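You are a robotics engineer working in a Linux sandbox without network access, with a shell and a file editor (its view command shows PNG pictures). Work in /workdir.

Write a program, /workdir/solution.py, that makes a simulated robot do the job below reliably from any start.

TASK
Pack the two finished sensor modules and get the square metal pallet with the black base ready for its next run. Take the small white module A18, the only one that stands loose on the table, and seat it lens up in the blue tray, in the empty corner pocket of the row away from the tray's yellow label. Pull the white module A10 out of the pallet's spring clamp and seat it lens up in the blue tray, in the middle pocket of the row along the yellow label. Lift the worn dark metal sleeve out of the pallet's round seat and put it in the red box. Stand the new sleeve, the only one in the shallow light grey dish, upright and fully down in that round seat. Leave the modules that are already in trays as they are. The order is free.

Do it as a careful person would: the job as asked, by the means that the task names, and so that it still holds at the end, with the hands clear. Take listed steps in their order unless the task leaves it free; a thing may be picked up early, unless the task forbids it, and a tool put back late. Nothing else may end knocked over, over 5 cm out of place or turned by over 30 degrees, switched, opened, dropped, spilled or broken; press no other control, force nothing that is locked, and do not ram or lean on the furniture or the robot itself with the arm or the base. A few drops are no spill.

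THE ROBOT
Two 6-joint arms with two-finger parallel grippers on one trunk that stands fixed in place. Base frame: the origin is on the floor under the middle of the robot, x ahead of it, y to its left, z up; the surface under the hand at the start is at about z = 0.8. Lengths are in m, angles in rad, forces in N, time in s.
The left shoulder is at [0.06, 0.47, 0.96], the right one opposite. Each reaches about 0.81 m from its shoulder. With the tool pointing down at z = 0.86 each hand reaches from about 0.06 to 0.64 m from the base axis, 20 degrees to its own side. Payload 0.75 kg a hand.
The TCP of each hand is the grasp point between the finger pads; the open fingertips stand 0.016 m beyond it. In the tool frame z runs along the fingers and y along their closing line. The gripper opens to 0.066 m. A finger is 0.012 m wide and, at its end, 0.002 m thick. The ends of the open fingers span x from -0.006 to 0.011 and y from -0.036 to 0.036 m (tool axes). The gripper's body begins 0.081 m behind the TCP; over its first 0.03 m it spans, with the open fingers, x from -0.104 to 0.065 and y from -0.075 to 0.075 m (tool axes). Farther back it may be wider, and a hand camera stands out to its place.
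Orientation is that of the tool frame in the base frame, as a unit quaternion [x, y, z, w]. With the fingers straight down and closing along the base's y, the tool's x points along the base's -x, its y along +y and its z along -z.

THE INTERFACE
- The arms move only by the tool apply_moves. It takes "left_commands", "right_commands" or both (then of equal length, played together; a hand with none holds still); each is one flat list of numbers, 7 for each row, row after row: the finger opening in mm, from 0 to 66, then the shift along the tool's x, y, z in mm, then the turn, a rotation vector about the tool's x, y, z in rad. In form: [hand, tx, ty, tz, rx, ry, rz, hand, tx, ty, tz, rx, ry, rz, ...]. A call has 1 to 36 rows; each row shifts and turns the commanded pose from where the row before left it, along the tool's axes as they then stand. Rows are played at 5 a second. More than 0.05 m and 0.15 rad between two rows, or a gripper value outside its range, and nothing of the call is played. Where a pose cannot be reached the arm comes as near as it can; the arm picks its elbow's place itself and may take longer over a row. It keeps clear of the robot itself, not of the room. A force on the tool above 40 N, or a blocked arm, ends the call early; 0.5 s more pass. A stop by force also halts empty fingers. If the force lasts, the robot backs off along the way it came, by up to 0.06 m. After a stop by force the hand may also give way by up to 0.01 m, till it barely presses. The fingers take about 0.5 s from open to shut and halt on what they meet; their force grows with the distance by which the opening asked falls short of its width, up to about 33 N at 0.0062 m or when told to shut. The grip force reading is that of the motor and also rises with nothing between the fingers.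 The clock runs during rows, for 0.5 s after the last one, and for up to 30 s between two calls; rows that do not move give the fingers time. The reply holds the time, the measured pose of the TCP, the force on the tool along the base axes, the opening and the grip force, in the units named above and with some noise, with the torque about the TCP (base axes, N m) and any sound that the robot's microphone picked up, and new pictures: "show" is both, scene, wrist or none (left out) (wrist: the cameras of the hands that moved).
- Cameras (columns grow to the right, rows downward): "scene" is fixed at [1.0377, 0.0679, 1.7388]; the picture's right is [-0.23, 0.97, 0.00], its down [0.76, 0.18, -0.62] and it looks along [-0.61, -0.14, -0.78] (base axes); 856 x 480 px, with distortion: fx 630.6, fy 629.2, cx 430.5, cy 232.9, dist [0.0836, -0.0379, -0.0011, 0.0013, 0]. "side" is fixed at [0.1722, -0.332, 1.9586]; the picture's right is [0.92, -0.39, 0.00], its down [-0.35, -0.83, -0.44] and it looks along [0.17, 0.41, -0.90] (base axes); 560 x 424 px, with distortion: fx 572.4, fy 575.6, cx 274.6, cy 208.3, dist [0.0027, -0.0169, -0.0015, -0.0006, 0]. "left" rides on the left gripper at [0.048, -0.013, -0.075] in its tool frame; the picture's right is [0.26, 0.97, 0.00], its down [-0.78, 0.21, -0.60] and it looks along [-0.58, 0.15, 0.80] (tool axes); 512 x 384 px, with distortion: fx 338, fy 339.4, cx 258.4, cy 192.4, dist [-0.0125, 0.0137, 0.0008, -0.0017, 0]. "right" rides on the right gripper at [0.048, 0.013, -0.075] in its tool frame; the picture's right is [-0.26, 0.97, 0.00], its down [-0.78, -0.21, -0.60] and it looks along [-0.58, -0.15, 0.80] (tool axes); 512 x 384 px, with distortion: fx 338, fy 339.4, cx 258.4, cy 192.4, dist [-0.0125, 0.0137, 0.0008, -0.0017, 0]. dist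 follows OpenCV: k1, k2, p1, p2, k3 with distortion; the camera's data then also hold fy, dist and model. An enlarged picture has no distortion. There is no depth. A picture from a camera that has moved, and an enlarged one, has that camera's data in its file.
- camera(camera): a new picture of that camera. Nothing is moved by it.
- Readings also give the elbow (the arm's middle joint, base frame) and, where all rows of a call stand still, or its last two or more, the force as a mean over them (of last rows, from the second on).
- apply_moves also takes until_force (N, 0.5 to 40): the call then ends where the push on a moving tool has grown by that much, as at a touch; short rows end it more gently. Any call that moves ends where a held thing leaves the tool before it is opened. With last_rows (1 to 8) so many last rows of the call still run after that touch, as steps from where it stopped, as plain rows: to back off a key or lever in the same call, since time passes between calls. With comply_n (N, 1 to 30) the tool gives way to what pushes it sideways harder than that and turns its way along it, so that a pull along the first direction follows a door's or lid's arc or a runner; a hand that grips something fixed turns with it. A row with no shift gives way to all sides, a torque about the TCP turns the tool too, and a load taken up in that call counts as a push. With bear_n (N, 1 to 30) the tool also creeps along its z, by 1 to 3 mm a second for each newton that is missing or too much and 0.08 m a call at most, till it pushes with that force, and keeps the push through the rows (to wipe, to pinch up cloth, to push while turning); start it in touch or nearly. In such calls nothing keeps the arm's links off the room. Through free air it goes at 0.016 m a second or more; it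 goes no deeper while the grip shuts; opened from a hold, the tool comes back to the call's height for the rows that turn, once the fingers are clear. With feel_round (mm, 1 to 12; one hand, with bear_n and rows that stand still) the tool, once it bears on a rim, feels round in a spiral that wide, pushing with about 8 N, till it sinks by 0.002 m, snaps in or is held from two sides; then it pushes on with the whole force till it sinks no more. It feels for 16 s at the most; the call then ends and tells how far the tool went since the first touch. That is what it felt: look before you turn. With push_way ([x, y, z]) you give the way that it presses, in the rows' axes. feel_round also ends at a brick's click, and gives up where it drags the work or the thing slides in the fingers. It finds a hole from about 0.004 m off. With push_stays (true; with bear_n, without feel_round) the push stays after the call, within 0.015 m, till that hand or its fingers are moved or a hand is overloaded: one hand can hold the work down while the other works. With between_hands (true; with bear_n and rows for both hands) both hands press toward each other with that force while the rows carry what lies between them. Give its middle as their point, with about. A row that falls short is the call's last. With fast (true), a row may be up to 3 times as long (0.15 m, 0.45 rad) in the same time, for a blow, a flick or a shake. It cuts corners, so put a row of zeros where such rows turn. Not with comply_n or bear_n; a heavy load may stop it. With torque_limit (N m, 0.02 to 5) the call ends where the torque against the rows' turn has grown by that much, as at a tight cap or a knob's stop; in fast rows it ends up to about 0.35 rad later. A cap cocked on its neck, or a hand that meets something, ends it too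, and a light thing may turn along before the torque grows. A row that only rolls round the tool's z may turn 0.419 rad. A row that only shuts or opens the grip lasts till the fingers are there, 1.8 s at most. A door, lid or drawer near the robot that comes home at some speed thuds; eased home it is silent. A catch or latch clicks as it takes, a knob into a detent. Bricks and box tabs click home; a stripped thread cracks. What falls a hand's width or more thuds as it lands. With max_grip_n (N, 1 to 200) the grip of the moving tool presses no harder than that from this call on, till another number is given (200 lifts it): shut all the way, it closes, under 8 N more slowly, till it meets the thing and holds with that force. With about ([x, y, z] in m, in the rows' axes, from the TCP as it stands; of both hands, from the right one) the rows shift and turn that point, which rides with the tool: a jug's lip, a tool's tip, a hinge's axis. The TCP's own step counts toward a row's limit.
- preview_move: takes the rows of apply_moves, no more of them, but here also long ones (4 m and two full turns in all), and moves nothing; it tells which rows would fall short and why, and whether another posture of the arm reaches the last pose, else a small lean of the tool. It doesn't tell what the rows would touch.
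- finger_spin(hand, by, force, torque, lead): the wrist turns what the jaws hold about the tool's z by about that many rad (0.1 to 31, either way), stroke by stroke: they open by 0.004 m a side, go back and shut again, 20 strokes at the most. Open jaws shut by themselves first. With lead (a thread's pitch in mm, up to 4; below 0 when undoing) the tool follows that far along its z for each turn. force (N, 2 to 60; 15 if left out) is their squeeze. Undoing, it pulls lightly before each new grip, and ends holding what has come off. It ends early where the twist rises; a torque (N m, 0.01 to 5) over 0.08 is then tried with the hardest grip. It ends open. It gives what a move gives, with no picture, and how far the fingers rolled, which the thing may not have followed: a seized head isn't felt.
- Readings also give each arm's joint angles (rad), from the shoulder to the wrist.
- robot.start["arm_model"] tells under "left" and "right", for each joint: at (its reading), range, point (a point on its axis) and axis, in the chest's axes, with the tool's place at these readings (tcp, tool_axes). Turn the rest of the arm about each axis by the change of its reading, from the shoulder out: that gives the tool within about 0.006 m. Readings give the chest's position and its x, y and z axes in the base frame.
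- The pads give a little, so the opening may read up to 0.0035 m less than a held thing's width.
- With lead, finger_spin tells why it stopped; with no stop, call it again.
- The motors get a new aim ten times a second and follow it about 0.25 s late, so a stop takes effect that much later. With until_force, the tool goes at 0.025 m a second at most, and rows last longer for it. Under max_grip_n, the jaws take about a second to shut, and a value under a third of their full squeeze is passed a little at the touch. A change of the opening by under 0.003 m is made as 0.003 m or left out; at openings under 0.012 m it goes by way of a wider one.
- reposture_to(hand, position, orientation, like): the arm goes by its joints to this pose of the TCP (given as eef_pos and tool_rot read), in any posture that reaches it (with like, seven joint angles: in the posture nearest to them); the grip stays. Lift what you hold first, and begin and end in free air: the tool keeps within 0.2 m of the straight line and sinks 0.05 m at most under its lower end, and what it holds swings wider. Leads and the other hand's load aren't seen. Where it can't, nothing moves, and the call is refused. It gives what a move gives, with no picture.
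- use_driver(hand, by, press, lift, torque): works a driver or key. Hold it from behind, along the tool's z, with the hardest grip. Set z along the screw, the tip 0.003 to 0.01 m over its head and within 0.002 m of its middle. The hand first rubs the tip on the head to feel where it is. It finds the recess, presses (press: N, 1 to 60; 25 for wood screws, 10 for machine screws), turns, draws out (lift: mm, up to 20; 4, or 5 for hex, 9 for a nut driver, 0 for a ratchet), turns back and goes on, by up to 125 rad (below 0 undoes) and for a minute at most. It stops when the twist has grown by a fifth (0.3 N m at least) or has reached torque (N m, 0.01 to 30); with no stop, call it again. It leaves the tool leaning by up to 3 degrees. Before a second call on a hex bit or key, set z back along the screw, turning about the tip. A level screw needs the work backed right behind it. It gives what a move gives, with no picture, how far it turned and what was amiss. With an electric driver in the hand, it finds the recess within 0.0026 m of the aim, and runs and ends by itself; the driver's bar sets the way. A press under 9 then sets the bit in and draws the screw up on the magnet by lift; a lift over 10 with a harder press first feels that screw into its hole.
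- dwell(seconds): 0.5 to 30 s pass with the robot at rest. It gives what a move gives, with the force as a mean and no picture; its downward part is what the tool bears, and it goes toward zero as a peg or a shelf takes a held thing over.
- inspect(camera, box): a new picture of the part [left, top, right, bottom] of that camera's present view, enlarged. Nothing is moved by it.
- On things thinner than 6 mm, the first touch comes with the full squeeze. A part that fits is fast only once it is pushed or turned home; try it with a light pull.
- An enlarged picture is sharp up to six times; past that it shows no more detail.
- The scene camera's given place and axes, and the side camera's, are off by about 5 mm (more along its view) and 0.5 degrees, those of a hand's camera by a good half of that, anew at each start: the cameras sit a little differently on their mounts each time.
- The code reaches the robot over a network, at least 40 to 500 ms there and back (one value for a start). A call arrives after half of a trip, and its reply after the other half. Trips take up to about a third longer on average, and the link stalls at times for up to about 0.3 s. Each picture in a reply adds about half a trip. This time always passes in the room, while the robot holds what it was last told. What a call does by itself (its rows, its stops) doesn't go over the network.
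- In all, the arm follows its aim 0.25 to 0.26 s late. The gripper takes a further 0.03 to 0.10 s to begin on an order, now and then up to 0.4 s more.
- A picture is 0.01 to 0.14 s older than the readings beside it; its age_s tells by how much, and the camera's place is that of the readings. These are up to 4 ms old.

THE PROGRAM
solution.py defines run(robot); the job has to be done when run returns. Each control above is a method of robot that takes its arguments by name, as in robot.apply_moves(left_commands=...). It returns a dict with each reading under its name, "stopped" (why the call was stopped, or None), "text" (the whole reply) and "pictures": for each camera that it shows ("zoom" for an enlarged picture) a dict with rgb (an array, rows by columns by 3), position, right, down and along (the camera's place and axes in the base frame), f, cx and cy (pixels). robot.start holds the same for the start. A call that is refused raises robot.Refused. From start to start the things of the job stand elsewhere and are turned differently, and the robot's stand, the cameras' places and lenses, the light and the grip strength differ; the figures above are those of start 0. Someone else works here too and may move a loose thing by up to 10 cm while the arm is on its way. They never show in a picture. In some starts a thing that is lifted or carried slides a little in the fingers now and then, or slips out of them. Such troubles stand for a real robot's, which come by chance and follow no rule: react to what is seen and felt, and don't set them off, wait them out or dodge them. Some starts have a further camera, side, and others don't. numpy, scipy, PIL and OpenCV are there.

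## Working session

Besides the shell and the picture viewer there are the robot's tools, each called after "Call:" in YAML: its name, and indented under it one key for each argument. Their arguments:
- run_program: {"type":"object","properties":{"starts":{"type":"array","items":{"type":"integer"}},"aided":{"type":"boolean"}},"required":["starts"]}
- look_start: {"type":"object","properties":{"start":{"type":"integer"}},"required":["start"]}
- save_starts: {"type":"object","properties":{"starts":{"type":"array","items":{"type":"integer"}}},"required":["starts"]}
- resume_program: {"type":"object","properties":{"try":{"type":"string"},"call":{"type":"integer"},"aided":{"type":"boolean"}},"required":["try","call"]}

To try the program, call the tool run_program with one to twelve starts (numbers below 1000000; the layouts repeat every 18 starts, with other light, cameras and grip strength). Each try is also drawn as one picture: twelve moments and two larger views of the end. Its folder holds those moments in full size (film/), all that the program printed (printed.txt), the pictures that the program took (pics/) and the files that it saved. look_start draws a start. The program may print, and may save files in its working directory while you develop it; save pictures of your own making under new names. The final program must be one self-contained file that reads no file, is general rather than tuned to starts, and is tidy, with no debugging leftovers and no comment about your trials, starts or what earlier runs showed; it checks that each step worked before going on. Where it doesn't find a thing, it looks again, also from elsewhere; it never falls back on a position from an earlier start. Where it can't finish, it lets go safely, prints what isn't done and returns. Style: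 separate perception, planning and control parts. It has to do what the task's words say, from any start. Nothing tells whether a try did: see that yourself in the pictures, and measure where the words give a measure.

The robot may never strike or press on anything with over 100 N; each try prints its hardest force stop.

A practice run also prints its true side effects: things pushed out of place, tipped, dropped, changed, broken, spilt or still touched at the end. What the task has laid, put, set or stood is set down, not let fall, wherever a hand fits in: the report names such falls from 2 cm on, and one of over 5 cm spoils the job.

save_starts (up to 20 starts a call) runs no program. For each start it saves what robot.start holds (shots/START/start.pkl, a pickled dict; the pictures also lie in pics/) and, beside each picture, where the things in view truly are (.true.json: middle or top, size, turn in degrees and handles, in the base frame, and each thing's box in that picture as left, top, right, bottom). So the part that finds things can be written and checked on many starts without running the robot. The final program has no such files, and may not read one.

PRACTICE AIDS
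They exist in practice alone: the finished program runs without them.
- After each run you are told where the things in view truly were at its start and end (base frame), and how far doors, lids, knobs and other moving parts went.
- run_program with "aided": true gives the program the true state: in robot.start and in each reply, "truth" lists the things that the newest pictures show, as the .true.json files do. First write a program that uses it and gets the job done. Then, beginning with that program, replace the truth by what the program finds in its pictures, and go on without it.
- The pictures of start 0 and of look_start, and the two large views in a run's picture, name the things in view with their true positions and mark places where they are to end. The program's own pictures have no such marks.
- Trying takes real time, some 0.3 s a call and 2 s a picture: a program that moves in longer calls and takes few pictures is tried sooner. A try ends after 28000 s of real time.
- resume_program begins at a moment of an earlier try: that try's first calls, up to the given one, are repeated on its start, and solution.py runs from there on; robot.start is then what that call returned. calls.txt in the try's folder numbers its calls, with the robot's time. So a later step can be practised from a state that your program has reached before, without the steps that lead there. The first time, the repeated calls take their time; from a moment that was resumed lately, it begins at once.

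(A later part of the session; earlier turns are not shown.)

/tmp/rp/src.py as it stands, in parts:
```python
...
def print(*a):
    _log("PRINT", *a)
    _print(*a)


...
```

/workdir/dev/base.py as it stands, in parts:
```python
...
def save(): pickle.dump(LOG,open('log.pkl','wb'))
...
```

Call:
run_program:
  starts: [200,201,202,203,204,205,206,207,208,209,210,211]
  aided: false

```text
start 200: the program ran to its end; ended at 343 s after 91 calls; force stops 0; side effects: none; picture: runs/031_start200/film.png
truly, at the start (base frame, m): sensor module middle [0.517, -0.031, 0.814], turned 176.0 degrees; blue module tray back right pocket top [0.369, -0.124, 0.805], turned -90.0 degrees; sensor module middle [0.302, 0.126, 0.872], turned -90.0 degrees; blue module tray front middle pocket top [0.315, -0.07, 0.805], turned -90.0 degrees; worn lens sleeve middle [0.353, 0.142, 0.858], turned -90.0 degrees; red reject box middle [0.418, 0.42, 0.817], turned 123.0 degrees; lens sleeve middle [0.527, 0.185, 0.815], turned -90.0 degrees; round pallet seat top [0.353, 0.142, 0.847], turned -90.0 degrees; sensor module middle [0.369, -0.016, 0.819], turned -90.0 degrees; blue module tray middle [0.342, -0.07, 0.807], turned -90.0 degrees; nest jaw middle [0.312, 0.095, 0.852], slid to 0.0004 (shut 0.0, open 0.006); workpiece pallet middle [0.332, 0.13, 0.835], turned -90.0 degrees; sensor module middle [0.529, -0.269, 0.819], turned -89.0 degrees; sleeve dish middle [0.527, 0.185, 0.808], turned -86.0 degrees; sensor module middle [0.583, -0.267, 0.819], turned -89.0 degrees; sensor module middle [0.53, -0.323, 0.819], turned -89.0 degrees
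truly, at the end (base frame, m): sensor module middle [0.365, -0.124, 0.819], turned 89.0 degrees; blue module tray back right pocket top [0.365, -0.124, 0.805], turned -91.0 degrees; sensor module middle [0.312, -0.07, 0.819], turned 89.0 degrees; blue module tray front middle pocket top [0.312, -0.07, 0.805], turned -91.0 degrees; worn lens sleeve middle [0.414, 0.417, 0.815], turned -71.0 degrees; red reject box middle [0.418, 0.42, 0.817], turned 123.0 degrees; lens sleeve middle [0.353, 0.142, 0.858], turned -90.0 degrees; round pallet seat top [0.353, 0.142, 0.847], turned -90.0 degrees; workpiece pallet middle [0.332, 0.13, 0.835], turned -90.0 degrees; nest jaw middle [0.312, 0.095, 0.852], slid to -0.0 (shut 0.0, open 0.006); trim dial middle [0.55, -0.468, 0.849], turned to 0.0 degrees (shut -90.0, open 90.0); pressure knob middle [0.585, 0.37, 0.866], turned to 0.0 degrees (shut -90.0, open 45.0); sensor module middle [0.529, -0.269, 0.819], turned -89.0 degrees; store button middle [0.542, -0.522, 0.843], slid to -0.0 (shut 0.0, open 0.003); air valve lever middle [0.585, 0.471, 0.865], turned to 0.0 degrees (shut 0.0, open 90.0); black module tray middle [0.557, -0.322, 0.807], turned -89.0 degrees
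truly, parts that move: nest jaw slides from 0 (shut) to 6 (open) mm: 0.4 at the start, -0 to 0.6 on the way, -0 at the end; pressure knob turns from -90 (shut) to 45 (open) degrees: 0 at the start, 0 to 0 on the way, 0 at the end; air valve lever turns from 0 (shut) to 90 (open) degrees: 0 at the start, 0 to 0 on the way, 0 at the end; trim dial turns from -90 (shut) to 90 (open) degrees: 0 at the start, 0 to 0 on the way, 0 at the end; store button slides from 0 (shut) to 3 (open) mm: -0 at the start, -0 to -0 on the way, -0 at the end

start 201: the program ran to its end; ended at 344 s after 95 calls; force stops 0; side effects: none; picture: runs/031_start201/film.png
truly, at the start (base frame, m): sensor module middle [0.484, -0.002, 0.814], turned 19.0 degrees; blue module tray back right pocket top [0.327, -0.124, 0.805], turned -90.0 degrees; sensor module middle [0.26, 0.126, 0.872], turned -90.0 degrees; blue module tray front middle pocket top [0.273, -0.07, 0.805], turned -90.0 degrees; worn lens sleeve middle [0.311, 0.142, 0.858], turned -90.0 degrees; red reject box middle [0.317, 0.416, 0.817], turned 7.0 degrees; lens sleeve middle [0.485, 0.185, 0.815], turned -90.0 degrees; round pallet seat top [0.311, 0.142, 0.847], turned -90.0 degrees; sensor module middle [0.327, -0.016, 0.819], turned -90.0 degrees; blue module tray middle [0.3, -0.07, 0.807], turned -90.0 degrees; nest jaw middle [0.27, 0.095, 0.852], slid to 0.0004 (shut 0.0, open 0.006); pressure knob middle [0.535, 0.37, 0.866], turned to 0.0 degrees (shut -90.0, open 45.0); workpiece pallet middle [0.29, 0.13, 0.835], turned -90.0 degrees; air valve lever middle [0.535, 0.471, 0.865], turned to 0.0 degrees (shut 0.0, open 90.0); sleeve dish middle [0.485, 0.185, 0.808], turned -86.0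 degrees; sensor module middle [0.541, -0.267, 0.819], turned -89.0 degrees
truly, at the end (base frame, m): sensor module middle [0.323, -0.124, 0.819], turned -90.0 degrees; blue module tray back right pocket top [0.323, -0.124, 0.805], turned -91.0 degrees; sensor module middle [0.268, -0.069, 0.819], turned 89.0 degrees; blue module tray front middle pocket top [0.269, -0.07, 0.805], turned -91.0 degrees; worn lens sleeve middle [0.313, 0.416, 0.815], turned -52.0 degrees; red reject box middle [0.317, 0.416, 0.817], turned 7.0 degrees; lens sleeve middle [0.311, 0.142, 0.858], turned -89.0 degrees; round pallet seat top [0.311, 0.142, 0.847], turned -90.0 degrees; pressure knob middle [0.535, 0.37, 0.866], turned to 0.0 degrees (shut -90.0, open 45.0); trim dial middle [0.5, -0.468, 0.849], turned to 0.0 degrees (shut -90.0, open 90.0); workpiece pallet middle [0.29, 0.13, 0.835], turned -90.0 degrees; sensor module middle [0.489, -0.377, 0.819], turned -89.0 degrees; air valve lever middle [0.535, 0.471, 0.865], turned to 0.0 degrees (shut 0.0, open 90.0); sensor module middle [0.488, -0.323, 0.819], turned -89.0 degrees; store button middle [0.492, -0.522, 0.843], slid to -0.0 (shut 0.0, open 0.003); nest jaw middle [0.27, 0.095, 0.852], slid to -0.0 (shut 0.0, open 0.006)
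truly, parts that move: nest jaw slides from 0 (shut) to 6 (open) mm: 0.4 at the start, -0 to 0.5 on the way, -0 at the end; pressure knob turns from -90 (shut) to 45 (open) degrees: 0 at the start, 0 to 0 on the way, 0 at the end; air valve lever turns from 0 (shut) to 90 (open) degrees: 0 at the start, 0 to 0 on the way, 0 at the end; trim dial turns from -90 (shut) to 90 (open) degrees: 0 at the start, 0 to 0 on the way, 0 at the end; store button slides from 0 (shut) to 3 (open) mm: -0 at the start, -0 to -0 on the way, -0 at the end; alcohol dispenser dish slides from 0 (shut) to 5 (open) mm: -0 at the start, -0 to -0 on the way, -0 at the end

start 202: the program ran to its end; ended at 402 s after 110 calls; force stops 0; side effects: none; picture: runs/031_start202/film.png
truly, at the start (base frame, m): sensor module middle [0.45, 0.037, 0.814], turned -74.0 degrees; blue module tray back right pocket top [0.363, -0.124, 0.805], turned -90.0 degrees; sensor module middle [0.296, 0.126, 0.872], turned -90.0 degrees; blue module tray front middle pocket top [0.309, -0.07, 0.805], turned -90.0 degrees; worn lens sleeve middle [0.347, 0.142, 0.858], turned -90.0 degrees; red reject box middle [0.334, 0.365, 0.817], turned -112.0 degrees; lens sleeve middle [0.521, 0.185, 0.815], turned -90.0 degrees; round pallet seat top [0.347, 0.142, 0.847], turned -90.0 degrees; sensor module middle [0.363, -0.016, 0.819], turned -90.0 degrees; blue module tray middle [0.336, -0.07, 0.807], turned -90.0 degrees; nest jaw middle [0.306, 0.095, 0.852], slid to 0.0004 (shut 0.0, open 0.006); workpiece pallet middle [0.326, 0.13, 0.835], turned -90.0 degrees; pressure knob middle [0.585, 0.37, 0.866], turned to 0.0 degrees (shut -90.0, open 45.0); sleeve dish middle [0.521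, 0.185, 0.808], turned -86.0 degrees; air valve lever middle [0.585, 0.471, 0.865], turned to 0.0 degrees (shut 0.0, open 90.0); sensor module middle [0.523, -0.269, 0.819], turned -89.0 degrees
truly, at the end (base frame, m): sensor module middle [0.363, -0.125, 0.819], turned -90.0 degrees; blue module tray back right pocket top [0.363, -0.125, 0.805], turned -90.0 degrees; sensor module middle [0.309, -0.071, 0.819], turned -91.0 degrees; blue module tray front middle pocket top [0.309, -0.071, 0.805], turned -90.0 degrees; worn lens sleeve middle [0.331, 0.365, 0.815], turned -6.0 degrees; red reject box middle [0.334, 0.365, 0.817], turned -112.0 degrees; lens sleeve middle [0.346, 0.142, 0.858], turned -89.0 degrees; round pallet seat top [0.347, 0.142, 0.847], turned -90.0 degrees; workpiece pallet middle [0.326, 0.13, 0.835], turned -90.0 degrees; nest jaw middle [0.306, 0.095, 0.852], slid to -0.0 (shut 0.0, open 0.006); sensor module middle [0.525, -0.377, 0.819], turned -89.0 degrees; trim dial middle [0.55, -0.468, 0.849], turned to 0.0 degrees (shut -90.0, open 90.0); sensor module middle [0.524, -0.323, 0.819], turned -89.0 degrees; pressure knob middle [0.585, 0.37, 0.866], turned to 0.0 degrees (shut -90.0, open 45.0); sensor module middle [0.523, -0.269, 0.819], turned -89.0 degrees; store button middle [0.542, -0.522, 0.843], slid to -0.0 (shut 0.0, open 0.003)
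truly, parts that move: nest jaw slides from 0 (shut) to 6 (open) mm: 0.4 at the start, -0 to 0.5 on the way, -0 at the end; pressure knob turns from -90 (shut) to 45 (open) degrees: 0 at the start, 0 to 0 on the way, 0 at the end; air valve lever turns from 0 (shut) to 90 (open) degrees: 0 at the start, 0 to 0 on the way, 0 at the end; trim dial turns from -90 (shut) to 90 (open) degrees: 0 at the start, 0 to 0 on the way, 0 at the end; alcohol dispenser dish slides from 0 (shut) to 5 (open) mm: -0 at the start, -0 to -0 on the way, -0 at the end; store button slides from 0 (shut) to 3 (open) mm: -0 at the start, -0 to -0 on the way, -0 at the end
A18 is not where it was

start 203: the program ran to its end; ended at 448 s after 125 calls; force stops 0; side effects: none; picture: runs/031_start203/film.png
truly, at the start (base frame, m): sensor module middle [0.575, 0.077, 0.814], turned 3.0 degrees; blue module tray back right pocket top [0.425, -0.124, 0.805], turned -90.0 degrees; sensor module middle [0.358, 0.126, 0.872], turned -90.0 degrees; blue module tray front middle pocket top [0.371, -0.07, 0.805], turned -90.0 degrees; worn lens sleeve middle [0.409, 0.142, 0.858], turned -90.0 degrees; red reject box middle [0.312, 0.339, 0.817], turned -100.0 degrees; lens sleeve middle [0.583, 0.185, 0.815], turned -90.0 degrees; round pallet seat top [0.409, 0.142, 0.847], turned -90.0 degrees; nest jaw middle [0.368, 0.095, 0.852], slid to 0.0004 (shut 0.0, open 0.006); workpiece pallet middle [0.388, 0.13, 0.835], turned -90.0 degrees; blue module tray middle [0.398, -0.07, 0.807], turned -90.0 degrees; sensor module middle [0.425, -0.016, 0.819], turned -90.0 degrees; pressure knob middle [0.535, 0.37, 0.866], turned to 0.0 degrees (shut -90.0, open 45.0);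 sleeve dish middle [0.583, 0.185, 0.808], turned -86.0 degrees; air valve lever middle [0.535, 0.471, 0.865], turned to 0.0 degrees (shut 0.0, open 90.0)
truly, at the end (base frame, m): sensor module middle [0.424, -0.124, 0.819], turned 92.0 degrees; blue module tray back right pocket top [0.425, -0.124, 0.805], turned -90.0 degrees; sensor module middle [0.37, -0.07, 0.819], turned -90.0 degrees; blue module tray front middle pocket top [0.371, -0.07, 0.805], turned -90.0 degrees; worn lens sleeve middle [0.309, 0.339, 0.815], turned -130.0 degrees; red reject box middle [0.312, 0.339, 0.817], turned -100.0 degrees; lens sleeve middle [0.408, 0.142, 0.858], turned -106.0 degrees; round pallet seat top [0.409, 0.142, 0.847], turned -90.0 degrees; pressure knob middle [0.535, 0.37, 0.866], turned to 0.0 degrees (shut -90.0, open 45.0); trim dial middle [0.5, -0.468, 0.849], turned to 0.0 degrees (shut -90.0, open 90.0); air valve lever middle [0.535, 0.471, 0.865], turned to 0.0 degrees (shut 0.0, open 90.0); store button middle [0.492, -0.522, 0.843], slid to -0.0 (shut 0.0, open 0.003); workpiece pallet middle [0.388, 0.13, 0.835], turned -90.0 degrees; nest jaw middle [0.368, 0.095, 0.852], slid to -0.0 (shut 0.0, open 0.006); test button middle [0.492, -0.555, 0.843], slid to -0.0 (shut 0.0, open 0.003); sensor module middle [0.587, -0.377, 0.819], turned -88.0 degrees
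truly, parts that move: nest jaw slides from 0 (shut) to 6 (open) mm: 0.4 at the start, -0 to 0.6 on the way, -0 at the end; pressure knob turns from -90 (shut) to 45 (open) degrees: 0 at the start, 0 to 0 on the way, 0 at the end; air valve lever turns from 0 (shut) to 90 (open) degrees: 0 at the start, 0 to 0 on the way, 0 at the end; trim dial turns from -90 (shut) to 90 (open) degrees: 0 at the start, 0 to 0 on the way, 0 at the end; store button slides from 0 (shut) to 3 (open) mm: -0 at the start, -0 to -0 on the way, -0 at the end; test button slides from 0 (shut) to 3 (open) mm: -0 at the start, -0 to -0 on the way, -0 at the end; pallet stopper slides from 0 (shut) to 12 (open) mm: -0 at the start, -0 to -0 on the way, -0 at the end

start 204: the program ran to its end; ended at 284 s after 81 calls; force stops 0; side effects: none; picture: runs/031_start204/film.png
truly, at the start (base frame, m): sensor module middle [0.493, -0.086, 0.814], turned 79.0 degrees; blue module tray back right pocket top [0.348, -0.074, 0.805], turned -90.0 degrees; sensor module middle [0.281, 0.176, 0.872], turned -90.0 degrees; blue module tray front middle pocket top [0.294, -0.02, 0.805], turned -90.0 degrees; worn lens sleeve middle [0.332, 0.192, 0.858], turned -90.0 degrees; red reject box middle [0.363, 0.466, 0.817], turned 84.0 degrees; lens sleeve middle [0.506, 0.235, 0.815], turned -90.0 degrees; round pallet seat top [0.332, 0.192, 0.847], turned -90.0 degrees; nest jaw middle [0.291, 0.145, 0.852], slid to 0.0004 (shut 0.0, open 0.006); sensor module middle [0.348, 0.034, 0.819], turned -90.0 degrees; blue module tray middle [0.321, -0.02, 0.807], turned -90.0 degrees; workpiece pallet middle [0.311, 0.18, 0.835], turned -90.0 degrees; pressure knob middle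 [0.585, 0.42, 0.866], turned to 0.0 degrees (shut -90.0, open 45.0); air valve lever middle [0.585, 0.521, 0.865], turned to 0.0 degrees (shut 0.0, open 90.0); sleeve dish middle [0.506, 0.235, 0.808], turned -86.0 degrees; alcohol dispenser dish middle [0.565, 0.65, 0.863], slid to -0.0 (shut 0.0, open 0.005)
truly, at the end (base frame, m): sensor module middle [0.348, -0.075, 0.819], turned 90.0 degrees; blue module tray back right pocket top [0.348, -0.074, 0.805], turned -90.0 degrees; sensor module middle [0.294, -0.021, 0.819], turned -90.0 degrees; blue module tray front middle pocket top [0.294, -0.02, 0.805], turned -90.0 degrees; worn lens sleeve middle [0.36, 0.465, 0.815], turned 27.0 degrees; red reject box middle [0.363, 0.466, 0.817], turned 84.0 degrees; lens sleeve middle [0.332, 0.191, 0.858], turned -90.0 degrees; round pallet seat top [0.332, 0.192, 0.847], turned -90.0 degrees; workpiece pallet middle [0.311, 0.18, 0.835], turned -90.0 degrees; nest jaw middle [0.291, 0.145, 0.852], slid to -0.0 (shut 0.0, open 0.006); sensor module middle [0.51, -0.327, 0.819], turned -89.0 degrees; trim dial middle [0.55, -0.418, 0.849], turned to 0.0 degrees (shut -90.0, open 90.0); store button middle [0.542, -0.472, 0.843], slid to -0.0 (shut 0.0, open 0.003); sensor module middle [0.509, -0.273, 0.819], turned -89.0 degrees; pressure knob middle [0.585, 0.42, 0.866], turned to 0.0 degrees (shut -90.0, open 45.0); test button middle [0.542, -0.505, 0.843], slid to -0.0 (shut 0.0, open 0.003)
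truly, parts that move: nest jaw slides from 0 (shut) to 6 (open) mm: 0.4 at the start, -0 to 0.5 on the way, -0 at the end; pressure knob turns from -90 (shut) to 45 (open) degrees: 0 at the start, 0 to 0 on the way, 0 at the end; air valve lever turns from 0 (shut) to 90 (open) degrees: 0 at the start, 0 to 0 on the way, 0 at the end; alcohol dispenser dish slides from 0 (shut) to 5 (open) mm: -0 at the start, -0 to -0 on the way, -0 at the end; trim dial turns from -90 (shut) to 90 (open) degrees: 0 at the start, 0 to 0 on the way, 0 at the end; store button slides from 0 (shut) to 3 (open) mm: -0 at the start, -0 to -0 on the way, -0 at the end; test button slides from 0 (shut) to 3 (open) mm: -0 at the start, -0 to -0 on the way, -0 at the end

start 205: the program ran to its end; ended at 501 s after 139 calls; force stops 0; side effects: none; picture: runs/031_start205/film.png
truly, at the start (base frame, m): sensor module middle [0.602, 0.033, 0.814], turned -109.0 degrees; blue module tray back right pocket top [0.522, -0.124, 0.805], turned -90.0 degrees; sensor module middle [0.455, 0.126, 0.872], turned -90.0 degrees; blue module tray front middle pocket top [0.468, -0.07, 0.805], turned -90.0 degrees; worn lens sleeve middle [0.506, 0.142, 0.858], turned -90.0 degrees; red reject box middle [0.379, 0.405, 0.817], turned 142.0 degrees; lens sleeve middle [0.68, 0.185, 0.815], turned -90.0 degrees; round pallet seat top [0.506, 0.142, 0.847], turned -90.0 degrees; blue module tray middle [0.495, -0.07, 0.807], turned -90.0 degrees; nest jaw middle [0.465, 0.095, 0.852], slid to 0.0004 (shut 0.0, open 0.006); sensor module middle [0.522, -0.016, 0.819], turned -90.0 degrees; workpiece pallet middle [0.485, 0.13, 0.835], turned -90.0 degrees; sensor module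 middle [0.682, -0.269, 0.819], turned -88.0 degrees
truly, at the end (base frame, m): sensor module middle [0.523, -0.123, 0.819], turned -90.0 degrees; blue module tray back right pocket top [0.522, -0.124, 0.805], turned -90.0 degrees; sensor module middle [0.468, -0.07, 0.819], turned -90.0 degrees; blue module tray front middle pocket top [0.468, -0.07, 0.805], turned -90.0 degrees; worn lens sleeve middle [0.374, 0.405, 0.815], turned -89.0 degrees; red reject box middle [0.379, 0.405, 0.817], turned 142.0 degrees; lens sleeve middle [0.506, 0.141, 0.858], turned -74.0 degrees; round pallet seat top [0.506, 0.142, 0.847], turned -90.0 degrees; nest jaw middle [0.465, 0.095, 0.852], slid to -0.0 (shut 0.0, open 0.006); workpiece pallet middle [0.485, 0.13, 0.835], turned -90.0 degrees; trim dial middle [0.6, -0.468, 0.849], turned to 0.0 degrees (shut -90.0, open 90.0); pressure knob middle [0.635, 0.37, 0.866], turned to 0.0 degrees (shut -90.0, open 45.0); store button middle [0.592, -0.522, 0.843], slid to -0.0 (shut 0.0, open 0.003)
truly, parts that move: nest jaw slides from 0 (shut) to 6 (open) mm: 0.4 at the start, -0 to 0.6 on the way, -0 at the end; pressure knob turns from -90 (shut) to 45 (open) degrees: 0 at the start, 0 to 0 on the way, 0 at the end; trim dial turns from -90 (shut) to 90 (open) degrees: 0 at the start, 0 to 0 on the way, 0 at the end; air valve lever turns from 0 (shut) to 90 (open) degrees: 0 at the start, 0 to 0 on the way, 0 at the end; alcohol dispenser dish slides from 0 (shut) to 5 (open) mm: -0 at the start, -0 to -0 on the way, -0 at the end; right spares door turns from 0 (shut) to 110 (open) degrees: 0 at the start, 0 to 0 on the way, 0 at the end; store button slides from 0 (shut) to 3 (open) mm: -0 at the start, -0 to -0 on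 the way, -0 at the end; test button slides from 0 (shut) to 3 (open) mm: -0 at the start, -0 to -0 on the way, -0 at the end

start 206: the program ran to its end; ended at 420 s after 131 calls; force stops 0; side effects: none; picture: runs/031_start206/film.png
truly, at the start (base frame, m): sensor module middle [0.576, -0.017, 0.814], turned -140.0 degrees; blue module tray back right pocket top [0.347, -0.124, 0.805], turned -90.0 degrees; sensor module middle [0.28, 0.126, 0.872], turned -90.0 degrees; blue module tray front middle pocket top [0.293, -0.07, 0.805], turned -90.0 degrees; worn lens sleeve middle [0.331, 0.142, 0.858], turned -90.0 degrees; red reject box middle [0.414, 0.36, 0.817], turned 171.0 degrees; lens sleeve middle [0.505, 0.185, 0.815], turned -90.0 degrees; round pallet seat top [0.331, 0.142, 0.847], turned -90.0 degrees; nest jaw middle [0.29, 0.095, 0.852], slid to 0.0004 (shut 0.0, open 0.006); pressure knob middle [0.585, 0.37, 0.866], turned to 0.0 degrees (shut -90.0, open 45.0); sensor module middle [0.347, -0.016, 0.819], turned -90.0 degrees; blue module tray middle [0.32, -0.07, 0.807], turned -90.0 degrees; air valve lever middle [0.585, 0.471, 0.865], turned to 0.0 degrees (shut 0.0, open 90.0); workpiece pallet middle [0.31, 0.13, 0.835], turned -90.0 degrees; sleeve dish middle [0.505, 0.185, 0.808], turned -86.0 degrees; alcohol dispenser dish middle [0.565, 0.6, 0.863], slid to -0.0 (shut 0.0, open 0.005)
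truly, at the end (base frame, m): sensor module middle [0.347, -0.121, 0.819], turned -91.0 degrees; blue module tray back right pocket top [0.346, -0.121, 0.805], turned -90.0 degrees; sensor module middle [0.293, -0.068, 0.819], turned 90.0 degrees; blue module tray front middle pocket top [0.293, -0.067, 0.805], turned -90.0 degrees; worn lens sleeve middle [0.411, 0.361, 0.815], turned -54.0 degrees; red reject box middle [0.414, 0.36, 0.817], turned 171.0 degrees; lens sleeve middle [0.331, 0.142, 0.858], turned -105.0 degrees; round pallet seat top [0.331, 0.142, 0.847], turned -90.0 degrees; workpiece pallet middle [0.31, 0.13, 0.835], turned -90.0 degrees; nest jaw middle [0.29, 0.095, 0.852], slid to -0.0 (shut 0.0, open 0.006); sensor module middle [0.509, -0.377, 0.819], turned -89.0 degrees; sensor module middle [0.508, -0.323, 0.819], turned -89.0 degrees; trim dial middle [0.55, -0.468, 0.849], turned to 0.0 degrees (shut -90.0, open 90.0); sensor module middle [0.507, -0.269, 0.819], turned -89.0 degrees; pressure knob middle [0.585, 0.37, 0.866], turned to 0.0 degrees (shut -90.0, open 45.0); store button middle [0.542, -0.522, 0.843], slid to -0.0 (shut 0.0, open 0.003)
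truly, parts that move: nest jaw slides from 0 (shut) to 6 (open) mm: 0.4 at the start, -0 to 0.5 on the way, -0 at the end; pressure knob turns from -90 (shut) to 45 (open) degrees: 0 at the start, 0 to 0 on the way, 0 at the end; air valve lever turns from 0 (shut) to 90 (open) degrees: 0 at the start, 0 to 0 on the way, 0 at the end; alcohol dispenser dish slides from 0 (shut) to 5 (open) mm: -0 at the start, -0 to -0 on the way, -0 at the end; trim dial turns from -90 (shut) to 90 (open) degrees: 0 at the start, 0 to 0 on the way, 0 at the end; store button slides from 0 (shut) to 3 (open) mm: -0 at the start, -0 to -0 on the way, -0 at the end
the left hand does not settle

start 207: the program ran to its end; ended at 417 s after 127 calls; force stops 0; side effects: none; picture: runs/031_start207/film.png
truly, at the start (base frame, m): sensor module middle [0.491, 0.049, 0.814], turned -72.0 degrees; blue module tray back right pocket top [0.391, -0.124, 0.805], turned -90.0 degrees; sensor module middle [0.324, 0.126, 0.872], turned -90.0 degrees; blue module tray front middle pocket top [0.337, -0.07, 0.805], turned -90.0 degrees; worn lens sleeve middle [0.375, 0.142, 0.858], turned -90.0 degrees; red reject box middle [0.408, 0.352, 0.817], turned -95.0 degrees; lens sleeve middle [0.549, 0.185, 0.815], turned -90.0 degrees; round pallet seat top [0.375, 0.142, 0.847], turned -90.0 degrees; nest jaw middle [0.334, 0.095, 0.852], slid to 0.0004 (shut 0.0, open 0.006); pressure knob middle [0.535, 0.37, 0.866], turned to 0.0 degrees (shut -90.0, open 45.0); sensor module middle [0.391, -0.016, 0.819], turned -90.0 degrees; blue module tray middle [0.364, -0.07, 0.807], turned -90.0 degrees; air valve lever middle [0.535, 0.471, 0.865], turned to 0.0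 degrees (shut 0.0, open 90.0); workpiece pallet middle [0.354, 0.13, 0.835], turned -90.0 degrees; sleeve dish middle [0.549, 0.185, 0.808], turned -86.0 degrees; alcohol dispenser dish middle [0.515, 0.6, 0.863], slid to -0.0 (shut 0.0, open 0.005)
truly, at the end (base frame, m): sensor module middle [0.39, -0.123, 0.819], turned -91.0 degrees; blue module tray back right pocket top [0.391, -0.123, 0.805], turned -90.0 degrees; sensor module middle [0.336, -0.068, 0.819], turned -90.0 degrees; blue module tray front middle pocket top [0.337, -0.069, 0.805], turned -90.0 degrees; worn lens sleeve middle [0.404, 0.352, 0.815], turned -120.0 degrees; red reject box middle [0.408, 0.352, 0.817], turned -95.0 degrees; lens sleeve middle [0.374, 0.142, 0.858], turned -105.0 degrees; round pallet seat top [0.375, 0.142, 0.847], turned -90.0 degrees; pressure knob middle [0.535, 0.37, 0.866], turned to 0.0 degrees (shut -90.0, open 45.0); trim dial middle [0.5, -0.468, 0.849], turned to 0.0 degrees (shut -90.0, open 90.0); air valve lever middle [0.535, 0.471, 0.865], turned to 0.0 degrees (shut 0.0, open 90.0); workpiece pallet middle [0.354, 0.13, 0.835], turned -90.0 degrees; store button middle [0.492, -0.522, 0.843], slid to -0.0 (shut 0.0, open 0.003); nest jaw middle [0.334, 0.095, 0.852], slid to -0.0 (shut 0.0, open 0.006); test button middle [0.492, -0.555, 0.843], slid to -0.0 (shut 0.0, open 0.003); alcohol dispenser dish middle [0.515, 0.6, 0.863], slid to -0.0 (shut 0.0, open 0.005)
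truly, parts that move: nest jaw slides from 0 (shut) to 6 (open) mm: 0.4 at the start, -0 to 0.6 on the way, -0 at the end; pressure knob turns from -90 (shut) to 45 (open) degrees: 0 at the start, 0 to 0 on the way, 0 at the end; air valve lever turns from 0 (shut) to 90 (open) degrees: 0 at the start, 0 to 0 on the way, 0 at the end; alcohol dispenser dish slides from 0 (shut) to 5 (open) mm: -0 at the start, -0 to -0 on the way, -0 at the end; trim dial turns from -90 (shut) to 90 (open) degrees: 0 at the start, 0 to 0 on the way, 0 at the end; store button slides from 0 (shut) to 3 (open) mm: -0 at the start, -0 to -0 on the way, -0 at the end; test button slides from 0 (shut) to 3 (open) mm: -0 at the start, -0 to -0 on the way, -0 at the end
A18 is not where it was
the right hand is held back

start 208: the program ran to its end; ended at 505 s after 134 calls; force stops 0; side effects: none; picture: runs/031_start208/film.png
truly, at the start (base frame, m): sensor module middle [0.564, 0.072, 0.814], turned 140.0 degrees; blue module tray back right pocket top [0.441, -0.124, 0.805], turned -90.0 degrees; sensor module middle [0.374, 0.126, 0.872], turned -90.0 degrees; blue module tray front middle pocket top [0.387, -0.07, 0.805], turned -90.0 degrees; worn lens sleeve middle [0.425, 0.142, 0.858], turned -90.0 degrees; red reject box middle [0.312, 0.386, 0.817], turned 145.0 degrees; lens sleeve middle [0.599, 0.185, 0.815], turned -90.0 degrees; round pallet seat top [0.425, 0.142, 0.847], turned -90.0 degrees; nest jaw middle [0.384, 0.095, 0.852], slid to 0.0004 (shut 0.0, open 0.006); workpiece pallet middle [0.404, 0.13, 0.835], turned -90.0 degrees; blue module tray middle [0.414, -0.07, 0.807], turned -90.0 degrees; sensor module middle [0.441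, -0.016, 0.819], turned -90.0 degrees; pressure knob middle [0.535, 0.37, 0.866], turned to 0.0 degrees (shut -90.0, open 45.0); air valve lever middle [0.535, 0.471, 0.865], turned to 0.0 degrees (shut 0.0, open 90.0); sleeve dish middle [0.599, 0.185, 0.808], turned -86.0 degrees; alcohol dispenser dish middle [0.515, 0.6, 0.863], slid to -0.0 (shut 0.0, open 0.005)
truly, at the end (base frame, m): sensor module middle [0.442, -0.124, 0.819], turned -90.0 degrees; blue module tray back right pocket top [0.441, -0.124, 0.805], turned -90.0 degrees; sensor module middle [0.387, -0.07, 0.819], turned -89.0 degrees; blue module tray front middle pocket top [0.387, -0.07, 0.805], turned -90.0 degrees; worn lens sleeve middle [0.308, 0.385, 0.815], turned -55.0 degrees; red reject box middle [0.312, 0.386, 0.817], turned 145.0 degrees; lens sleeve middle [0.424, 0.142, 0.858], turned -76.0 degrees; round pallet seat top [0.425, 0.142, 0.847], turned -90.0 degrees; trim dial middle [0.5, -0.468, 0.849], turned to 0.0 degrees (shut -90.0, open 90.0); pressure knob middle [0.535, 0.37, 0.866], turned to 0.0 degrees (shut -90.0, open 45.0); air valve lever middle [0.535, 0.471, 0.865], turned to 0.0 degrees (shut 0.0, open 90.0); store button middle [0.492, -0.522, 0.843], slid to -0.0 (shut 0.0, open 0.003); test button middle [0.492, -0.555, 0.843], slid to -0.0 (shut 0.0, open 0.003); workpiece pallet middle [0.404, 0.13, 0.835], turned -90.0 degrees; nest jaw middle [0.384, 0.095, 0.852], slid to -0.0 (shut 0.0, open 0.006); return button middle [0.494, -0.652, 0.855], slid to -0.0 (shut 0.0, open 0.003)
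truly, parts that move: nest jaw slides from 0 (shut) to 6 (open) mm: 0.4 at the start, -0 to 0.6 on the way, -0 at the end; pressure knob turns from -90 (shut) to 45 (open) degrees: 0 at the start, 0 to 0 on the way, 0 at the end; air valve lever turns from 0 (shut) to 90 (open) degrees: 0 at the start, 0 to 0 on the way, 0 at the end; alcohol dispenser dish slides from 0 (shut) to 5 (open) mm: -0 at the start, -0 to -0 on the way, -0 at the end; trim dial turns from -90 (shut) to 90 (open) degrees: 0 at the start, 0 to 0 on the way, 0 at the end; store button slides from 0 (shut) to 3 (open) mm: -0 at the start, -0 to -0 on the way, -0 at the end; test button slides from 0 (shut) to 3 (open) mm: -0 at the start, -0 to -0 on the way, -0 at the end; return button slides from 0 (shut) to 3 (open) mm: -0 at the start, -0 to -0 on the way, -0 at the end
A10 is not where it was

start 209: the program ran to its end; ended at 390 s after 106 calls; force stops 0; side effects: none; picture: runs/031_start209/film.png
truly, at the start (base frame, m): sensor module middle [0.657, -0.156, 0.814], turned -63.0 degrees; blue module tray back right pocket top [0.436, -0.324, 0.805], turned -90.0 degrees; sensor module middle [0.369, -0.074, 0.872], turned -90.0 degrees; blue module tray front middle pocket top [0.382, -0.27, 0.805], turned -90.0 degrees; worn lens sleeve middle [0.42, -0.058, 0.858], turned -90.0 degrees; red reject box middle [0.458, 0.133, 0.817], turned -34.0 degrees; lens sleeve middle [0.594, -0.015, 0.815], turned -90.0 degrees; round pallet seat top [0.42, -0.058, 0.847], turned -90.0 degrees; workpiece pallet middle [0.399, -0.07, 0.835], turned -90.0 degrees; nest jaw middle [0.379, -0.105, 0.852], slid to 0.0004 (shut 0.0, open 0.006); pressure knob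 middle [0.585, 0.17, 0.866], turned to 0.0 degrees (shut -90.0, open 45.0); sensor module middle [0.436, -0.216, 0.819], turned -90.0 degrees; blue module tray middle [0.409, -0.27, 0.807], turned -90.0 degrees; air valve lever middle [0.585, 0.271, 0.865], turned to 0.0 degrees (shut 0.0, open 90.0); sleeve dish middle [0.594, -0.015, 0.808], turned -86.0 degrees; alcohol dispenser dish middle [0.565, 0.4, 0.863], slid to -0.0 (shut 0.0, open 0.005)
truly, at the end (base frame, m): sensor module middle [0.436, -0.324, 0.819], turned -91.0 degrees; blue module tray back right pocket top [0.435, -0.324, 0.805], turned -90.0 degrees; sensor module middle [0.381, -0.27, 0.819], turned -90.0 degrees; blue module tray front middle pocket top [0.381, -0.27, 0.805], turned -90.0 degrees; worn lens sleeve middle [0.453, 0.133, 0.815], turned -65.0 degrees; red reject box middle [0.458, 0.133, 0.817], turned -34.0 degrees; lens sleeve middle [0.419, -0.057, 0.858], turned -19.0 degrees; round pallet seat top [0.42, -0.058, 0.847], turned -90.0 degrees; blue module tray middle [0.408, -0.27, 0.807], turned -90.0 degrees; sensor module middle [0.435, -0.216, 0.819], turned -90.0 degrees; alcohol dispenser dish middle [0.565, 0.4, 0.863], slid to -0.0 (shut 0.0, open 0.005); nest jaw middle [0.379, -0.105, 0.852], slid to -0.0 (shut 0.0, open 0.006); alcohol dispenser middle [0.565, 0.4, 0.827], turned -90.0 degrees; air valve lever middle [0.585, 0.271, 0.865], turned to 0.0 degrees (shut 0.0, open 90.0); foam cleaning sponge middle [0.56, 0.48, 0.813]; workpiece pallet middle [0.399, -0.07, 0.835], turned -90.0 degrees
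truly, parts that move: nest jaw slides from 0 (shut) to 6 (open) mm: 0.4 at the start, -0 to 0.6 on the way, -0 at the end; pressure knob turns from -90 (shut) to 45 (open) degrees: 0 at the start, 0 to 0 on the way, 0 at the end; air valve lever turns from 0 (shut) to 90 (open) degrees: 0 at the start, 0 to 0 on the way, 0 at the end; alcohol dispenser dish slides from 0 (shut) to 5 (open) mm: -0 at the start, -0 to -0 on the way, -0 at the end; parts scale tare button slides from 0 (shut) to 2 (open) mm: -0 at the start, -0 to -0 on the way, -0 at the end; pallet stopper slides from 0 (shut) to 12 (open) mm: -0 at the start, -0 to -0 on the way, -0 at the end
new is not where it was

start 210: the program ran to its end; ended at 311 s after 87 calls; force stops 0; side effects: none; picture: runs/031_start210/film.png
truly, at the start (base frame, m): sensor module middle [0.411, 0.008, 0.814], turned 11.0 degrees; blue module tray back right pocket top [0.316, -0.124, 0.805], turned -90.0 degrees; sensor module middle [0.249, 0.126, 0.872], turned -90.0 degrees; blue module tray front middle pocket top [0.262, -0.07, 0.805], turned -90.0 degrees; worn lens sleeve middle [0.3, 0.142, 0.858], turned -90.0 degrees; red reject box middle [0.389, 0.359, 0.817], turned 4.0 degrees; lens sleeve middle [0.474, 0.185, 0.815], turned -90.0 degrees; round pallet seat top [0.3, 0.142, 0.847], turned -90.0 degrees; sensor module middle [0.316, -0.016, 0.819], turned -90.0 degrees; pressure knob middle [0.535, 0.37, 0.866], turned to 0.0 degrees (shut -90.0, open 45.0); nest jaw middle [0.259, 0.095, 0.852], slid to 0.0004 (shut 0.0, open 0.006); blue module tray middle [0.289, -0.07, 0.807], turned -90.0 degrees; air valve lever middle [0.535, 0.471, 0.865], turned to 0.0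 degrees (shut 0.0, open 90.0); workpiece pallet middle [0.279, 0.13, 0.835], turned -90.0 degrees; sleeve dish middle [0.474, 0.185, 0.808], turned -86.0 degrees; alcohol dispenser dish middle [0.515, 0.6, 0.863], slid to -0.0 (shut 0.0, open 0.005)
truly, at the end (base frame, m): sensor module middle [0.315, -0.124, 0.819], turned 90.0 degrees; blue module tray back right pocket top [0.316, -0.124, 0.805], turned -90.0 degrees; sensor module middle [0.261, -0.07, 0.819], turned 90.0 degrees; blue module tray front middle pocket top [0.262, -0.07, 0.805], turned -90.0 degrees; worn lens sleeve middle [0.385, 0.358, 0.815], turned -49.0 degrees; red reject box middle [0.389, 0.359, 0.817], turned 4.0 degrees; lens sleeve middle [0.299, 0.142, 0.858], turned -69.0 degrees; round pallet seat top [0.3, 0.142, 0.847], turned -90.0 degrees; workpiece pallet middle [0.279, 0.13, 0.835], turned -90.0 degrees; trim dial middle [0.5, -0.468, 0.849], turned to 0.0 degrees (shut -90.0, open 90.0); sensor module middle [0.478, -0.377, 0.819], turned -88.0 degrees; sensor module middle [0.477, -0.323, 0.819], turned -88.0 degrees; nest jaw middle [0.259, 0.095, 0.852], slid to -0.0 (shut 0.0, open 0.006); air valve lever middle [0.535, 0.471, 0.865], turned to 0.0 degrees (shut 0.0, open 90.0); sensor module middle [0.476, -0.269, 0.819], turned -88.0 degrees; store button middle [0.492, -0.522, 0.843], slid to -0.0 (shut 0.0, open 0.003)
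truly, parts that move: pressure knob turns from -90 (shut) to 45 (open) degrees: 0 at the start, 0 to 0 on the way, 0 at the end; nest jaw slides from 0 (shut) to 6 (open) mm: 0.4 at the start, -0 to 0.6 on the way, -0 at the end; air valve lever turns from 0 (shut) to 90 (open) degrees: 0 at the start, 0 to 0 on the way, 0 at the end; alcohol dispenser dish slides from 0 (shut) to 5 (open) mm: -0 at the start, -0 to -0 on the way, -0 at the end; trim dial turns from -90 (shut) to 90 (open) degrees: 0 at the start, 0 to 0 on the way, 0 at the end; store button slides from 0 (shut) to 3 (open) mm: -0 at the start, -0 to -0 on the way, -0 at the end

start 211: the program ran to its end; ended at 364 s after 94 calls; force stops 0; side effects: none; picture: runs/031_start211/film.png
truly, at the start (base frame, m): sensor module middle [0.427, -0.081, 0.814], turned 25.0 degrees; blue module tray back right pocket top [0.351, -0.174, 0.805], turned -90.0 degrees; sensor module middle [0.284, 0.076, 0.872], turned -90.0 degrees; blue module tray front middle pocket top [0.297, -0.12, 0.805], turned -90.0 degrees; worn lens sleeve middle [0.335, 0.092, 0.858], turned -90.0 degrees; red reject box middle [0.347, 0.353, 0.817], turned -57.0 degrees; lens sleeve middle [0.509, 0.135, 0.815], turned -90.0 degrees; round pallet seat top [0.335, 0.092, 0.847], turned -90.0 degrees; nest jaw middle [0.294, 0.045, 0.852], slid to 0.0004 (shut 0.0, open 0.006); workpiece pallet middle [0.314, 0.08, 0.835], turned -90.0 degrees; sensor module middle [0.351, -0.066, 0.819], turned -90.0 degrees; sleeve dish middle [0.509, 0.135, 0.808], turned -86.0 degrees; blue module tray middle [0.324, -0.12, 0.807], turned -90.0 degrees; pressure knob middle [0.585, 0.32, 0.866], turned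 to 0.0 degrees (shut -90.0, open 45.0); hex key middle [0.614, 0.12, 0.802], turned -78.0 degrees; air valve lever middle [0.585, 0.421, 0.865], turned to 0.0 degrees (shut 0.0, open 90.0)
truly, at the end (base frame, m): sensor module middle [0.35, -0.174, 0.819], turned 90.0 degrees; blue module tray back right pocket top [0.351, -0.174, 0.805], turned -90.0 degrees; sensor module middle [0.297, -0.12, 0.819], turned -90.0 degrees; blue module tray front middle pocket top [0.297, -0.12, 0.805], turned -90.0 degrees; worn lens sleeve middle [0.344, 0.351, 0.815], turned -85.0 degrees; red reject box middle [0.347, 0.353, 0.817], turned -57.0 degrees; lens sleeve middle [0.334, 0.092, 0.858], turned -75.0 degrees; round pallet seat top [0.335, 0.092, 0.847], turned -90.0 degrees; sensor module middle [0.512, -0.373, 0.819], turned -89.0 degrees; sensor module middle [0.511, -0.319, 0.819], turned -89.0 degrees; sensor module middle [0.513, -0.427, 0.819], turned -89.0 degrees; blue module tray middle [0.324, -0.12, 0.807], turned -90.0 degrees; workpiece pallet middle [0.314, 0.08, 0.835], turned -90.0 degrees; air valve lever middle [0.585, 0.421, 0.865], turned to 0.0 degrees (shut 0.0, open 90.0); pressure knob middle [0.585, 0.32, 0.866], turned to 0.0 degrees (shut -90.0, open 45.0); black module tray middle [0.539, -0.372, 0.807], turned -89.0 degrees
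truly, parts that move: nest jaw slides from 0 (shut) to 6 (open) mm: 0.4 at the start, -0 to 0.6 on the way, -0 at the end; pressure knob turns from -90 (shut) to 45 (open) degrees: 0 at the start, 0 to 0 on the way, 0 at the end; air valve lever turns from 0 (shut) to 90 (open) degrees: 0 at the start, 0 to 0 on the way, 0 at the end; alcohol dispenser dish slides from 0 (shut) to 5 (open) mm: -0 at the start, -0 to -0 on the way, -0 at the end
```

View /workdir/runs/031_start207/film.png

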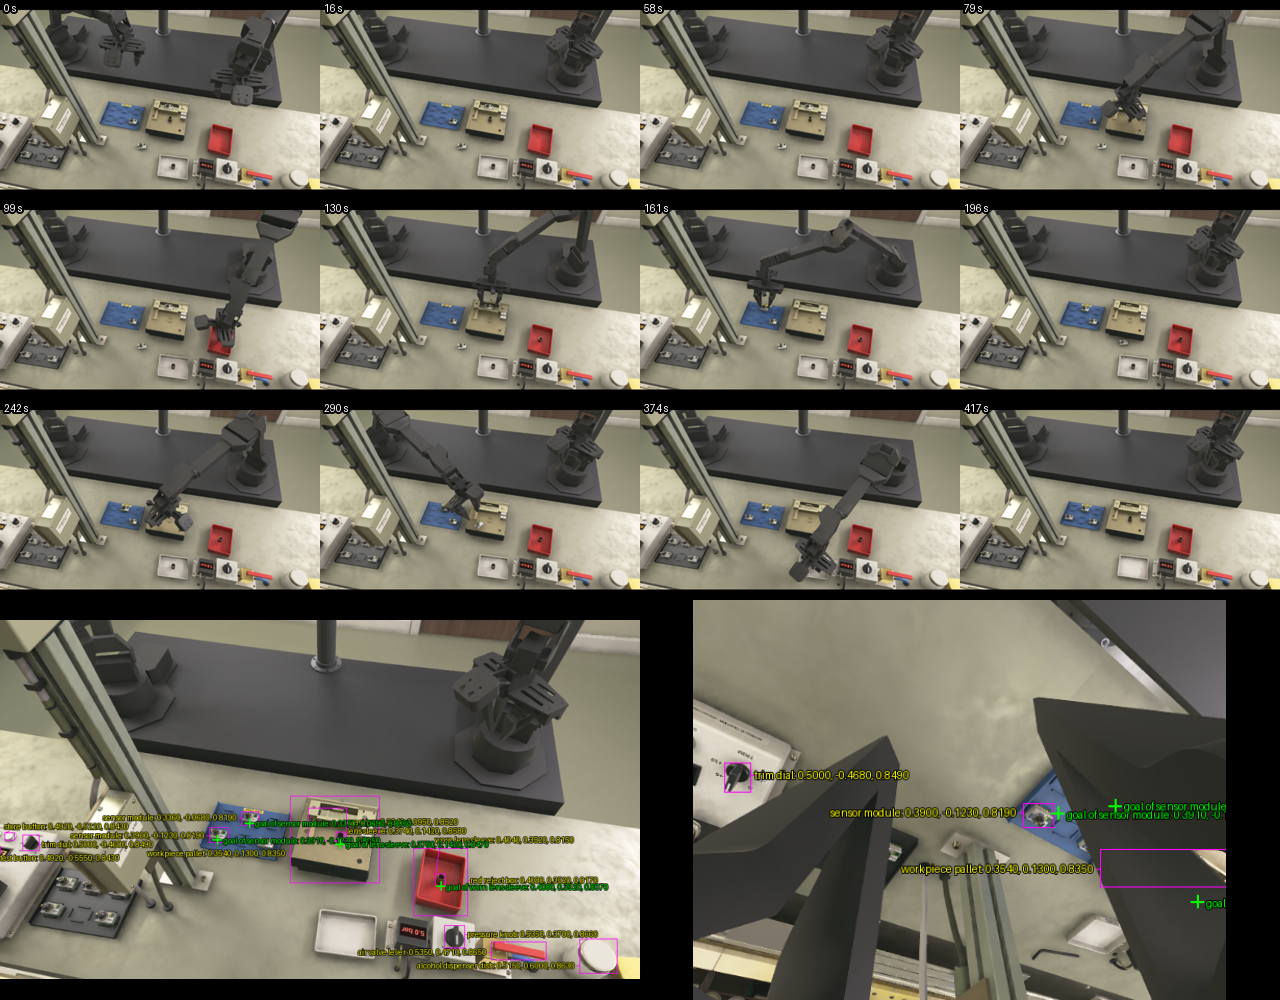

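```bash
cd /workdir; ls runs/031_start207 runs/031_start207/film; for d in runs/031_start*; do echo "== $d"; cat $d/printed.txt; done
```

```text
runs/031_start207:
calls.txt
film
film.png
pics
printed.txt
solution.py

runs/031_start207/film:
00_0s.png
01_16s.png
02_58s.png
03_79s.png
04_99s.png
05_130s.png
06_161s.png
07_196s.png
08_242s.png
09_290s.png
10_374s.png
11_417s.png
== runs/031_start200
== runs/031_start201
== runs/031_start202
A18 is not where it was
== runs/031_start203
== runs/031_start204
== runs/031_start205
== runs/031_start206
the left hand does not settle
== runs/031_start207
A18 is not where it was
the right hand is held back
== runs/031_start208
A10 is not where it was
== runs/031_start209
new is not where it was
== runs/031_start210
== runs/031_start211
```

```bash
cd /workdir && head -c 600 runs/031_start207/calls.txt; echo; awk '{print substr($0,1,170)}' runs/031_start207/calls.txt | sed -n 50,95p; ls runs/031_start207/pics | tail -5
python3 - <<'EOF'
from PIL import Image
import glob
ims=[]
for d in sorted(glob.glob('runs/031_start*')):
    f=sorted(glob.glob(d+'/film/*.png'))[-1]
    im=Image.open(f); print(d,im.size)
    ims.append(im)
w,h=ims[0].size
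W=Image.new('RGB',(3*520,4*260))
for i,im in enumerate(ims):
    c=im.crop((int(w*.17),int(h*.36),int(w*.87),int(h*.98))).resize((520,260),Image.LANCZOS)
    W.paste(c,((i%3)*520,(i//3)*260))
W.save('/tmp/ends031.png')
EOF
```

```text
1 5.7 s apply_moves
2 13.5 s apply_moves
3 15.7 s apply_moves
4 15.7 s camera
5 15.8 s camera
6 15.9 s camera
7 16.0 s camera
8 22.0 s inspect
9 32.4 s inspect
10 38.7 s inspect
11 43.0 s inspect
12 57.9 s inspect
13 58.9 s inspect
14 60.6 s inspect
15 67.7 s apply_moves
16 72.8 s apply_moves
17 75.7 s apply_moves
18 78.8 s apply_moves
19 81.6 s apply_moves
20 83.4 s apply_moves
21 86.7 s apply_moves
22 93.2 s apply_moves
23 96.2 s apply_moves
24 98.8 s apply_moves
25 101.6 s apply_moves
26 103.6 s apply_moves
27 107.0 s apply_moves
28 109.6 s apply_moves
29 115.9 s apply_moves
30 119.5 s appl
50 189.8 s apply_moves
51 195.9 s apply_moves
52 196.0 s camera
53 196.8 s inspect
54 198.2 s inspect
55 199.4 s inspect
56 200.2 s inspect
57 206.2 s apply_moves
58 212.3 s apply_moves
59 217.0 s apply_moves
60 220.1 s apply_moves
61 222.9 s apply_moves
62 225.2 s apply_moves
63 227.6 s apply_moves
64 229.8 s apply_moves
65 232.0 s apply_moves
66 233.4 s apply_moves
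67 236.8 s apply_moves
68 242.3 s apply_moves
69 245.1 s apply_moves
70 247.6 s apply_moves
71 250.3 s apply_moves
72 252.7 s apply_moves
73 255.9 s apply_moves
74 264.3 s apply_moves
75 265.9 s apply_moves
76 267.1 s apply_moves
77 273.7 s apply_moves
78 276.6 s apply_moves
79 280.0 s apply_moves
80 283.2 s apply_moves
81 286.3 s apply_moves
82 289.5 s apply_moves
83 292.1 s apply_moves
84 294.5 s apply_moves
85 296.7 s apply_moves
86 299.9 s apply_moves
87 303.3 s apply_moves
88 304.5 s apply_moves
89 307.0 s apply_moves
90 310.0 s apply_moves
91 312.8 s apply_moves
92 315.2 s apply_moves
93 317.2 s apply_moves
94 320.5 s apply_moves
95 328.4 s apply_moves
158_zoom.png
159_zoom.json
159_zoom.png
160_zoom.json
160_zoom.png
runs/031_start200 (640, 400)
runs/031_start201 (640, 400)
runs/031_start202 (640, 400)
runs/031_start203 (640, 400)
runs/031_start204 (640, 400)
runs/031_start205 (640, 400)
runs/031_start206 (640, 400)
runs/031_start207 (640, 400)
runs/031_start208 (640, 400)
runs/031_start209 (640, 400)
runs/031_start210 (640, 400)
runs/031_start211 (640, 400)
```

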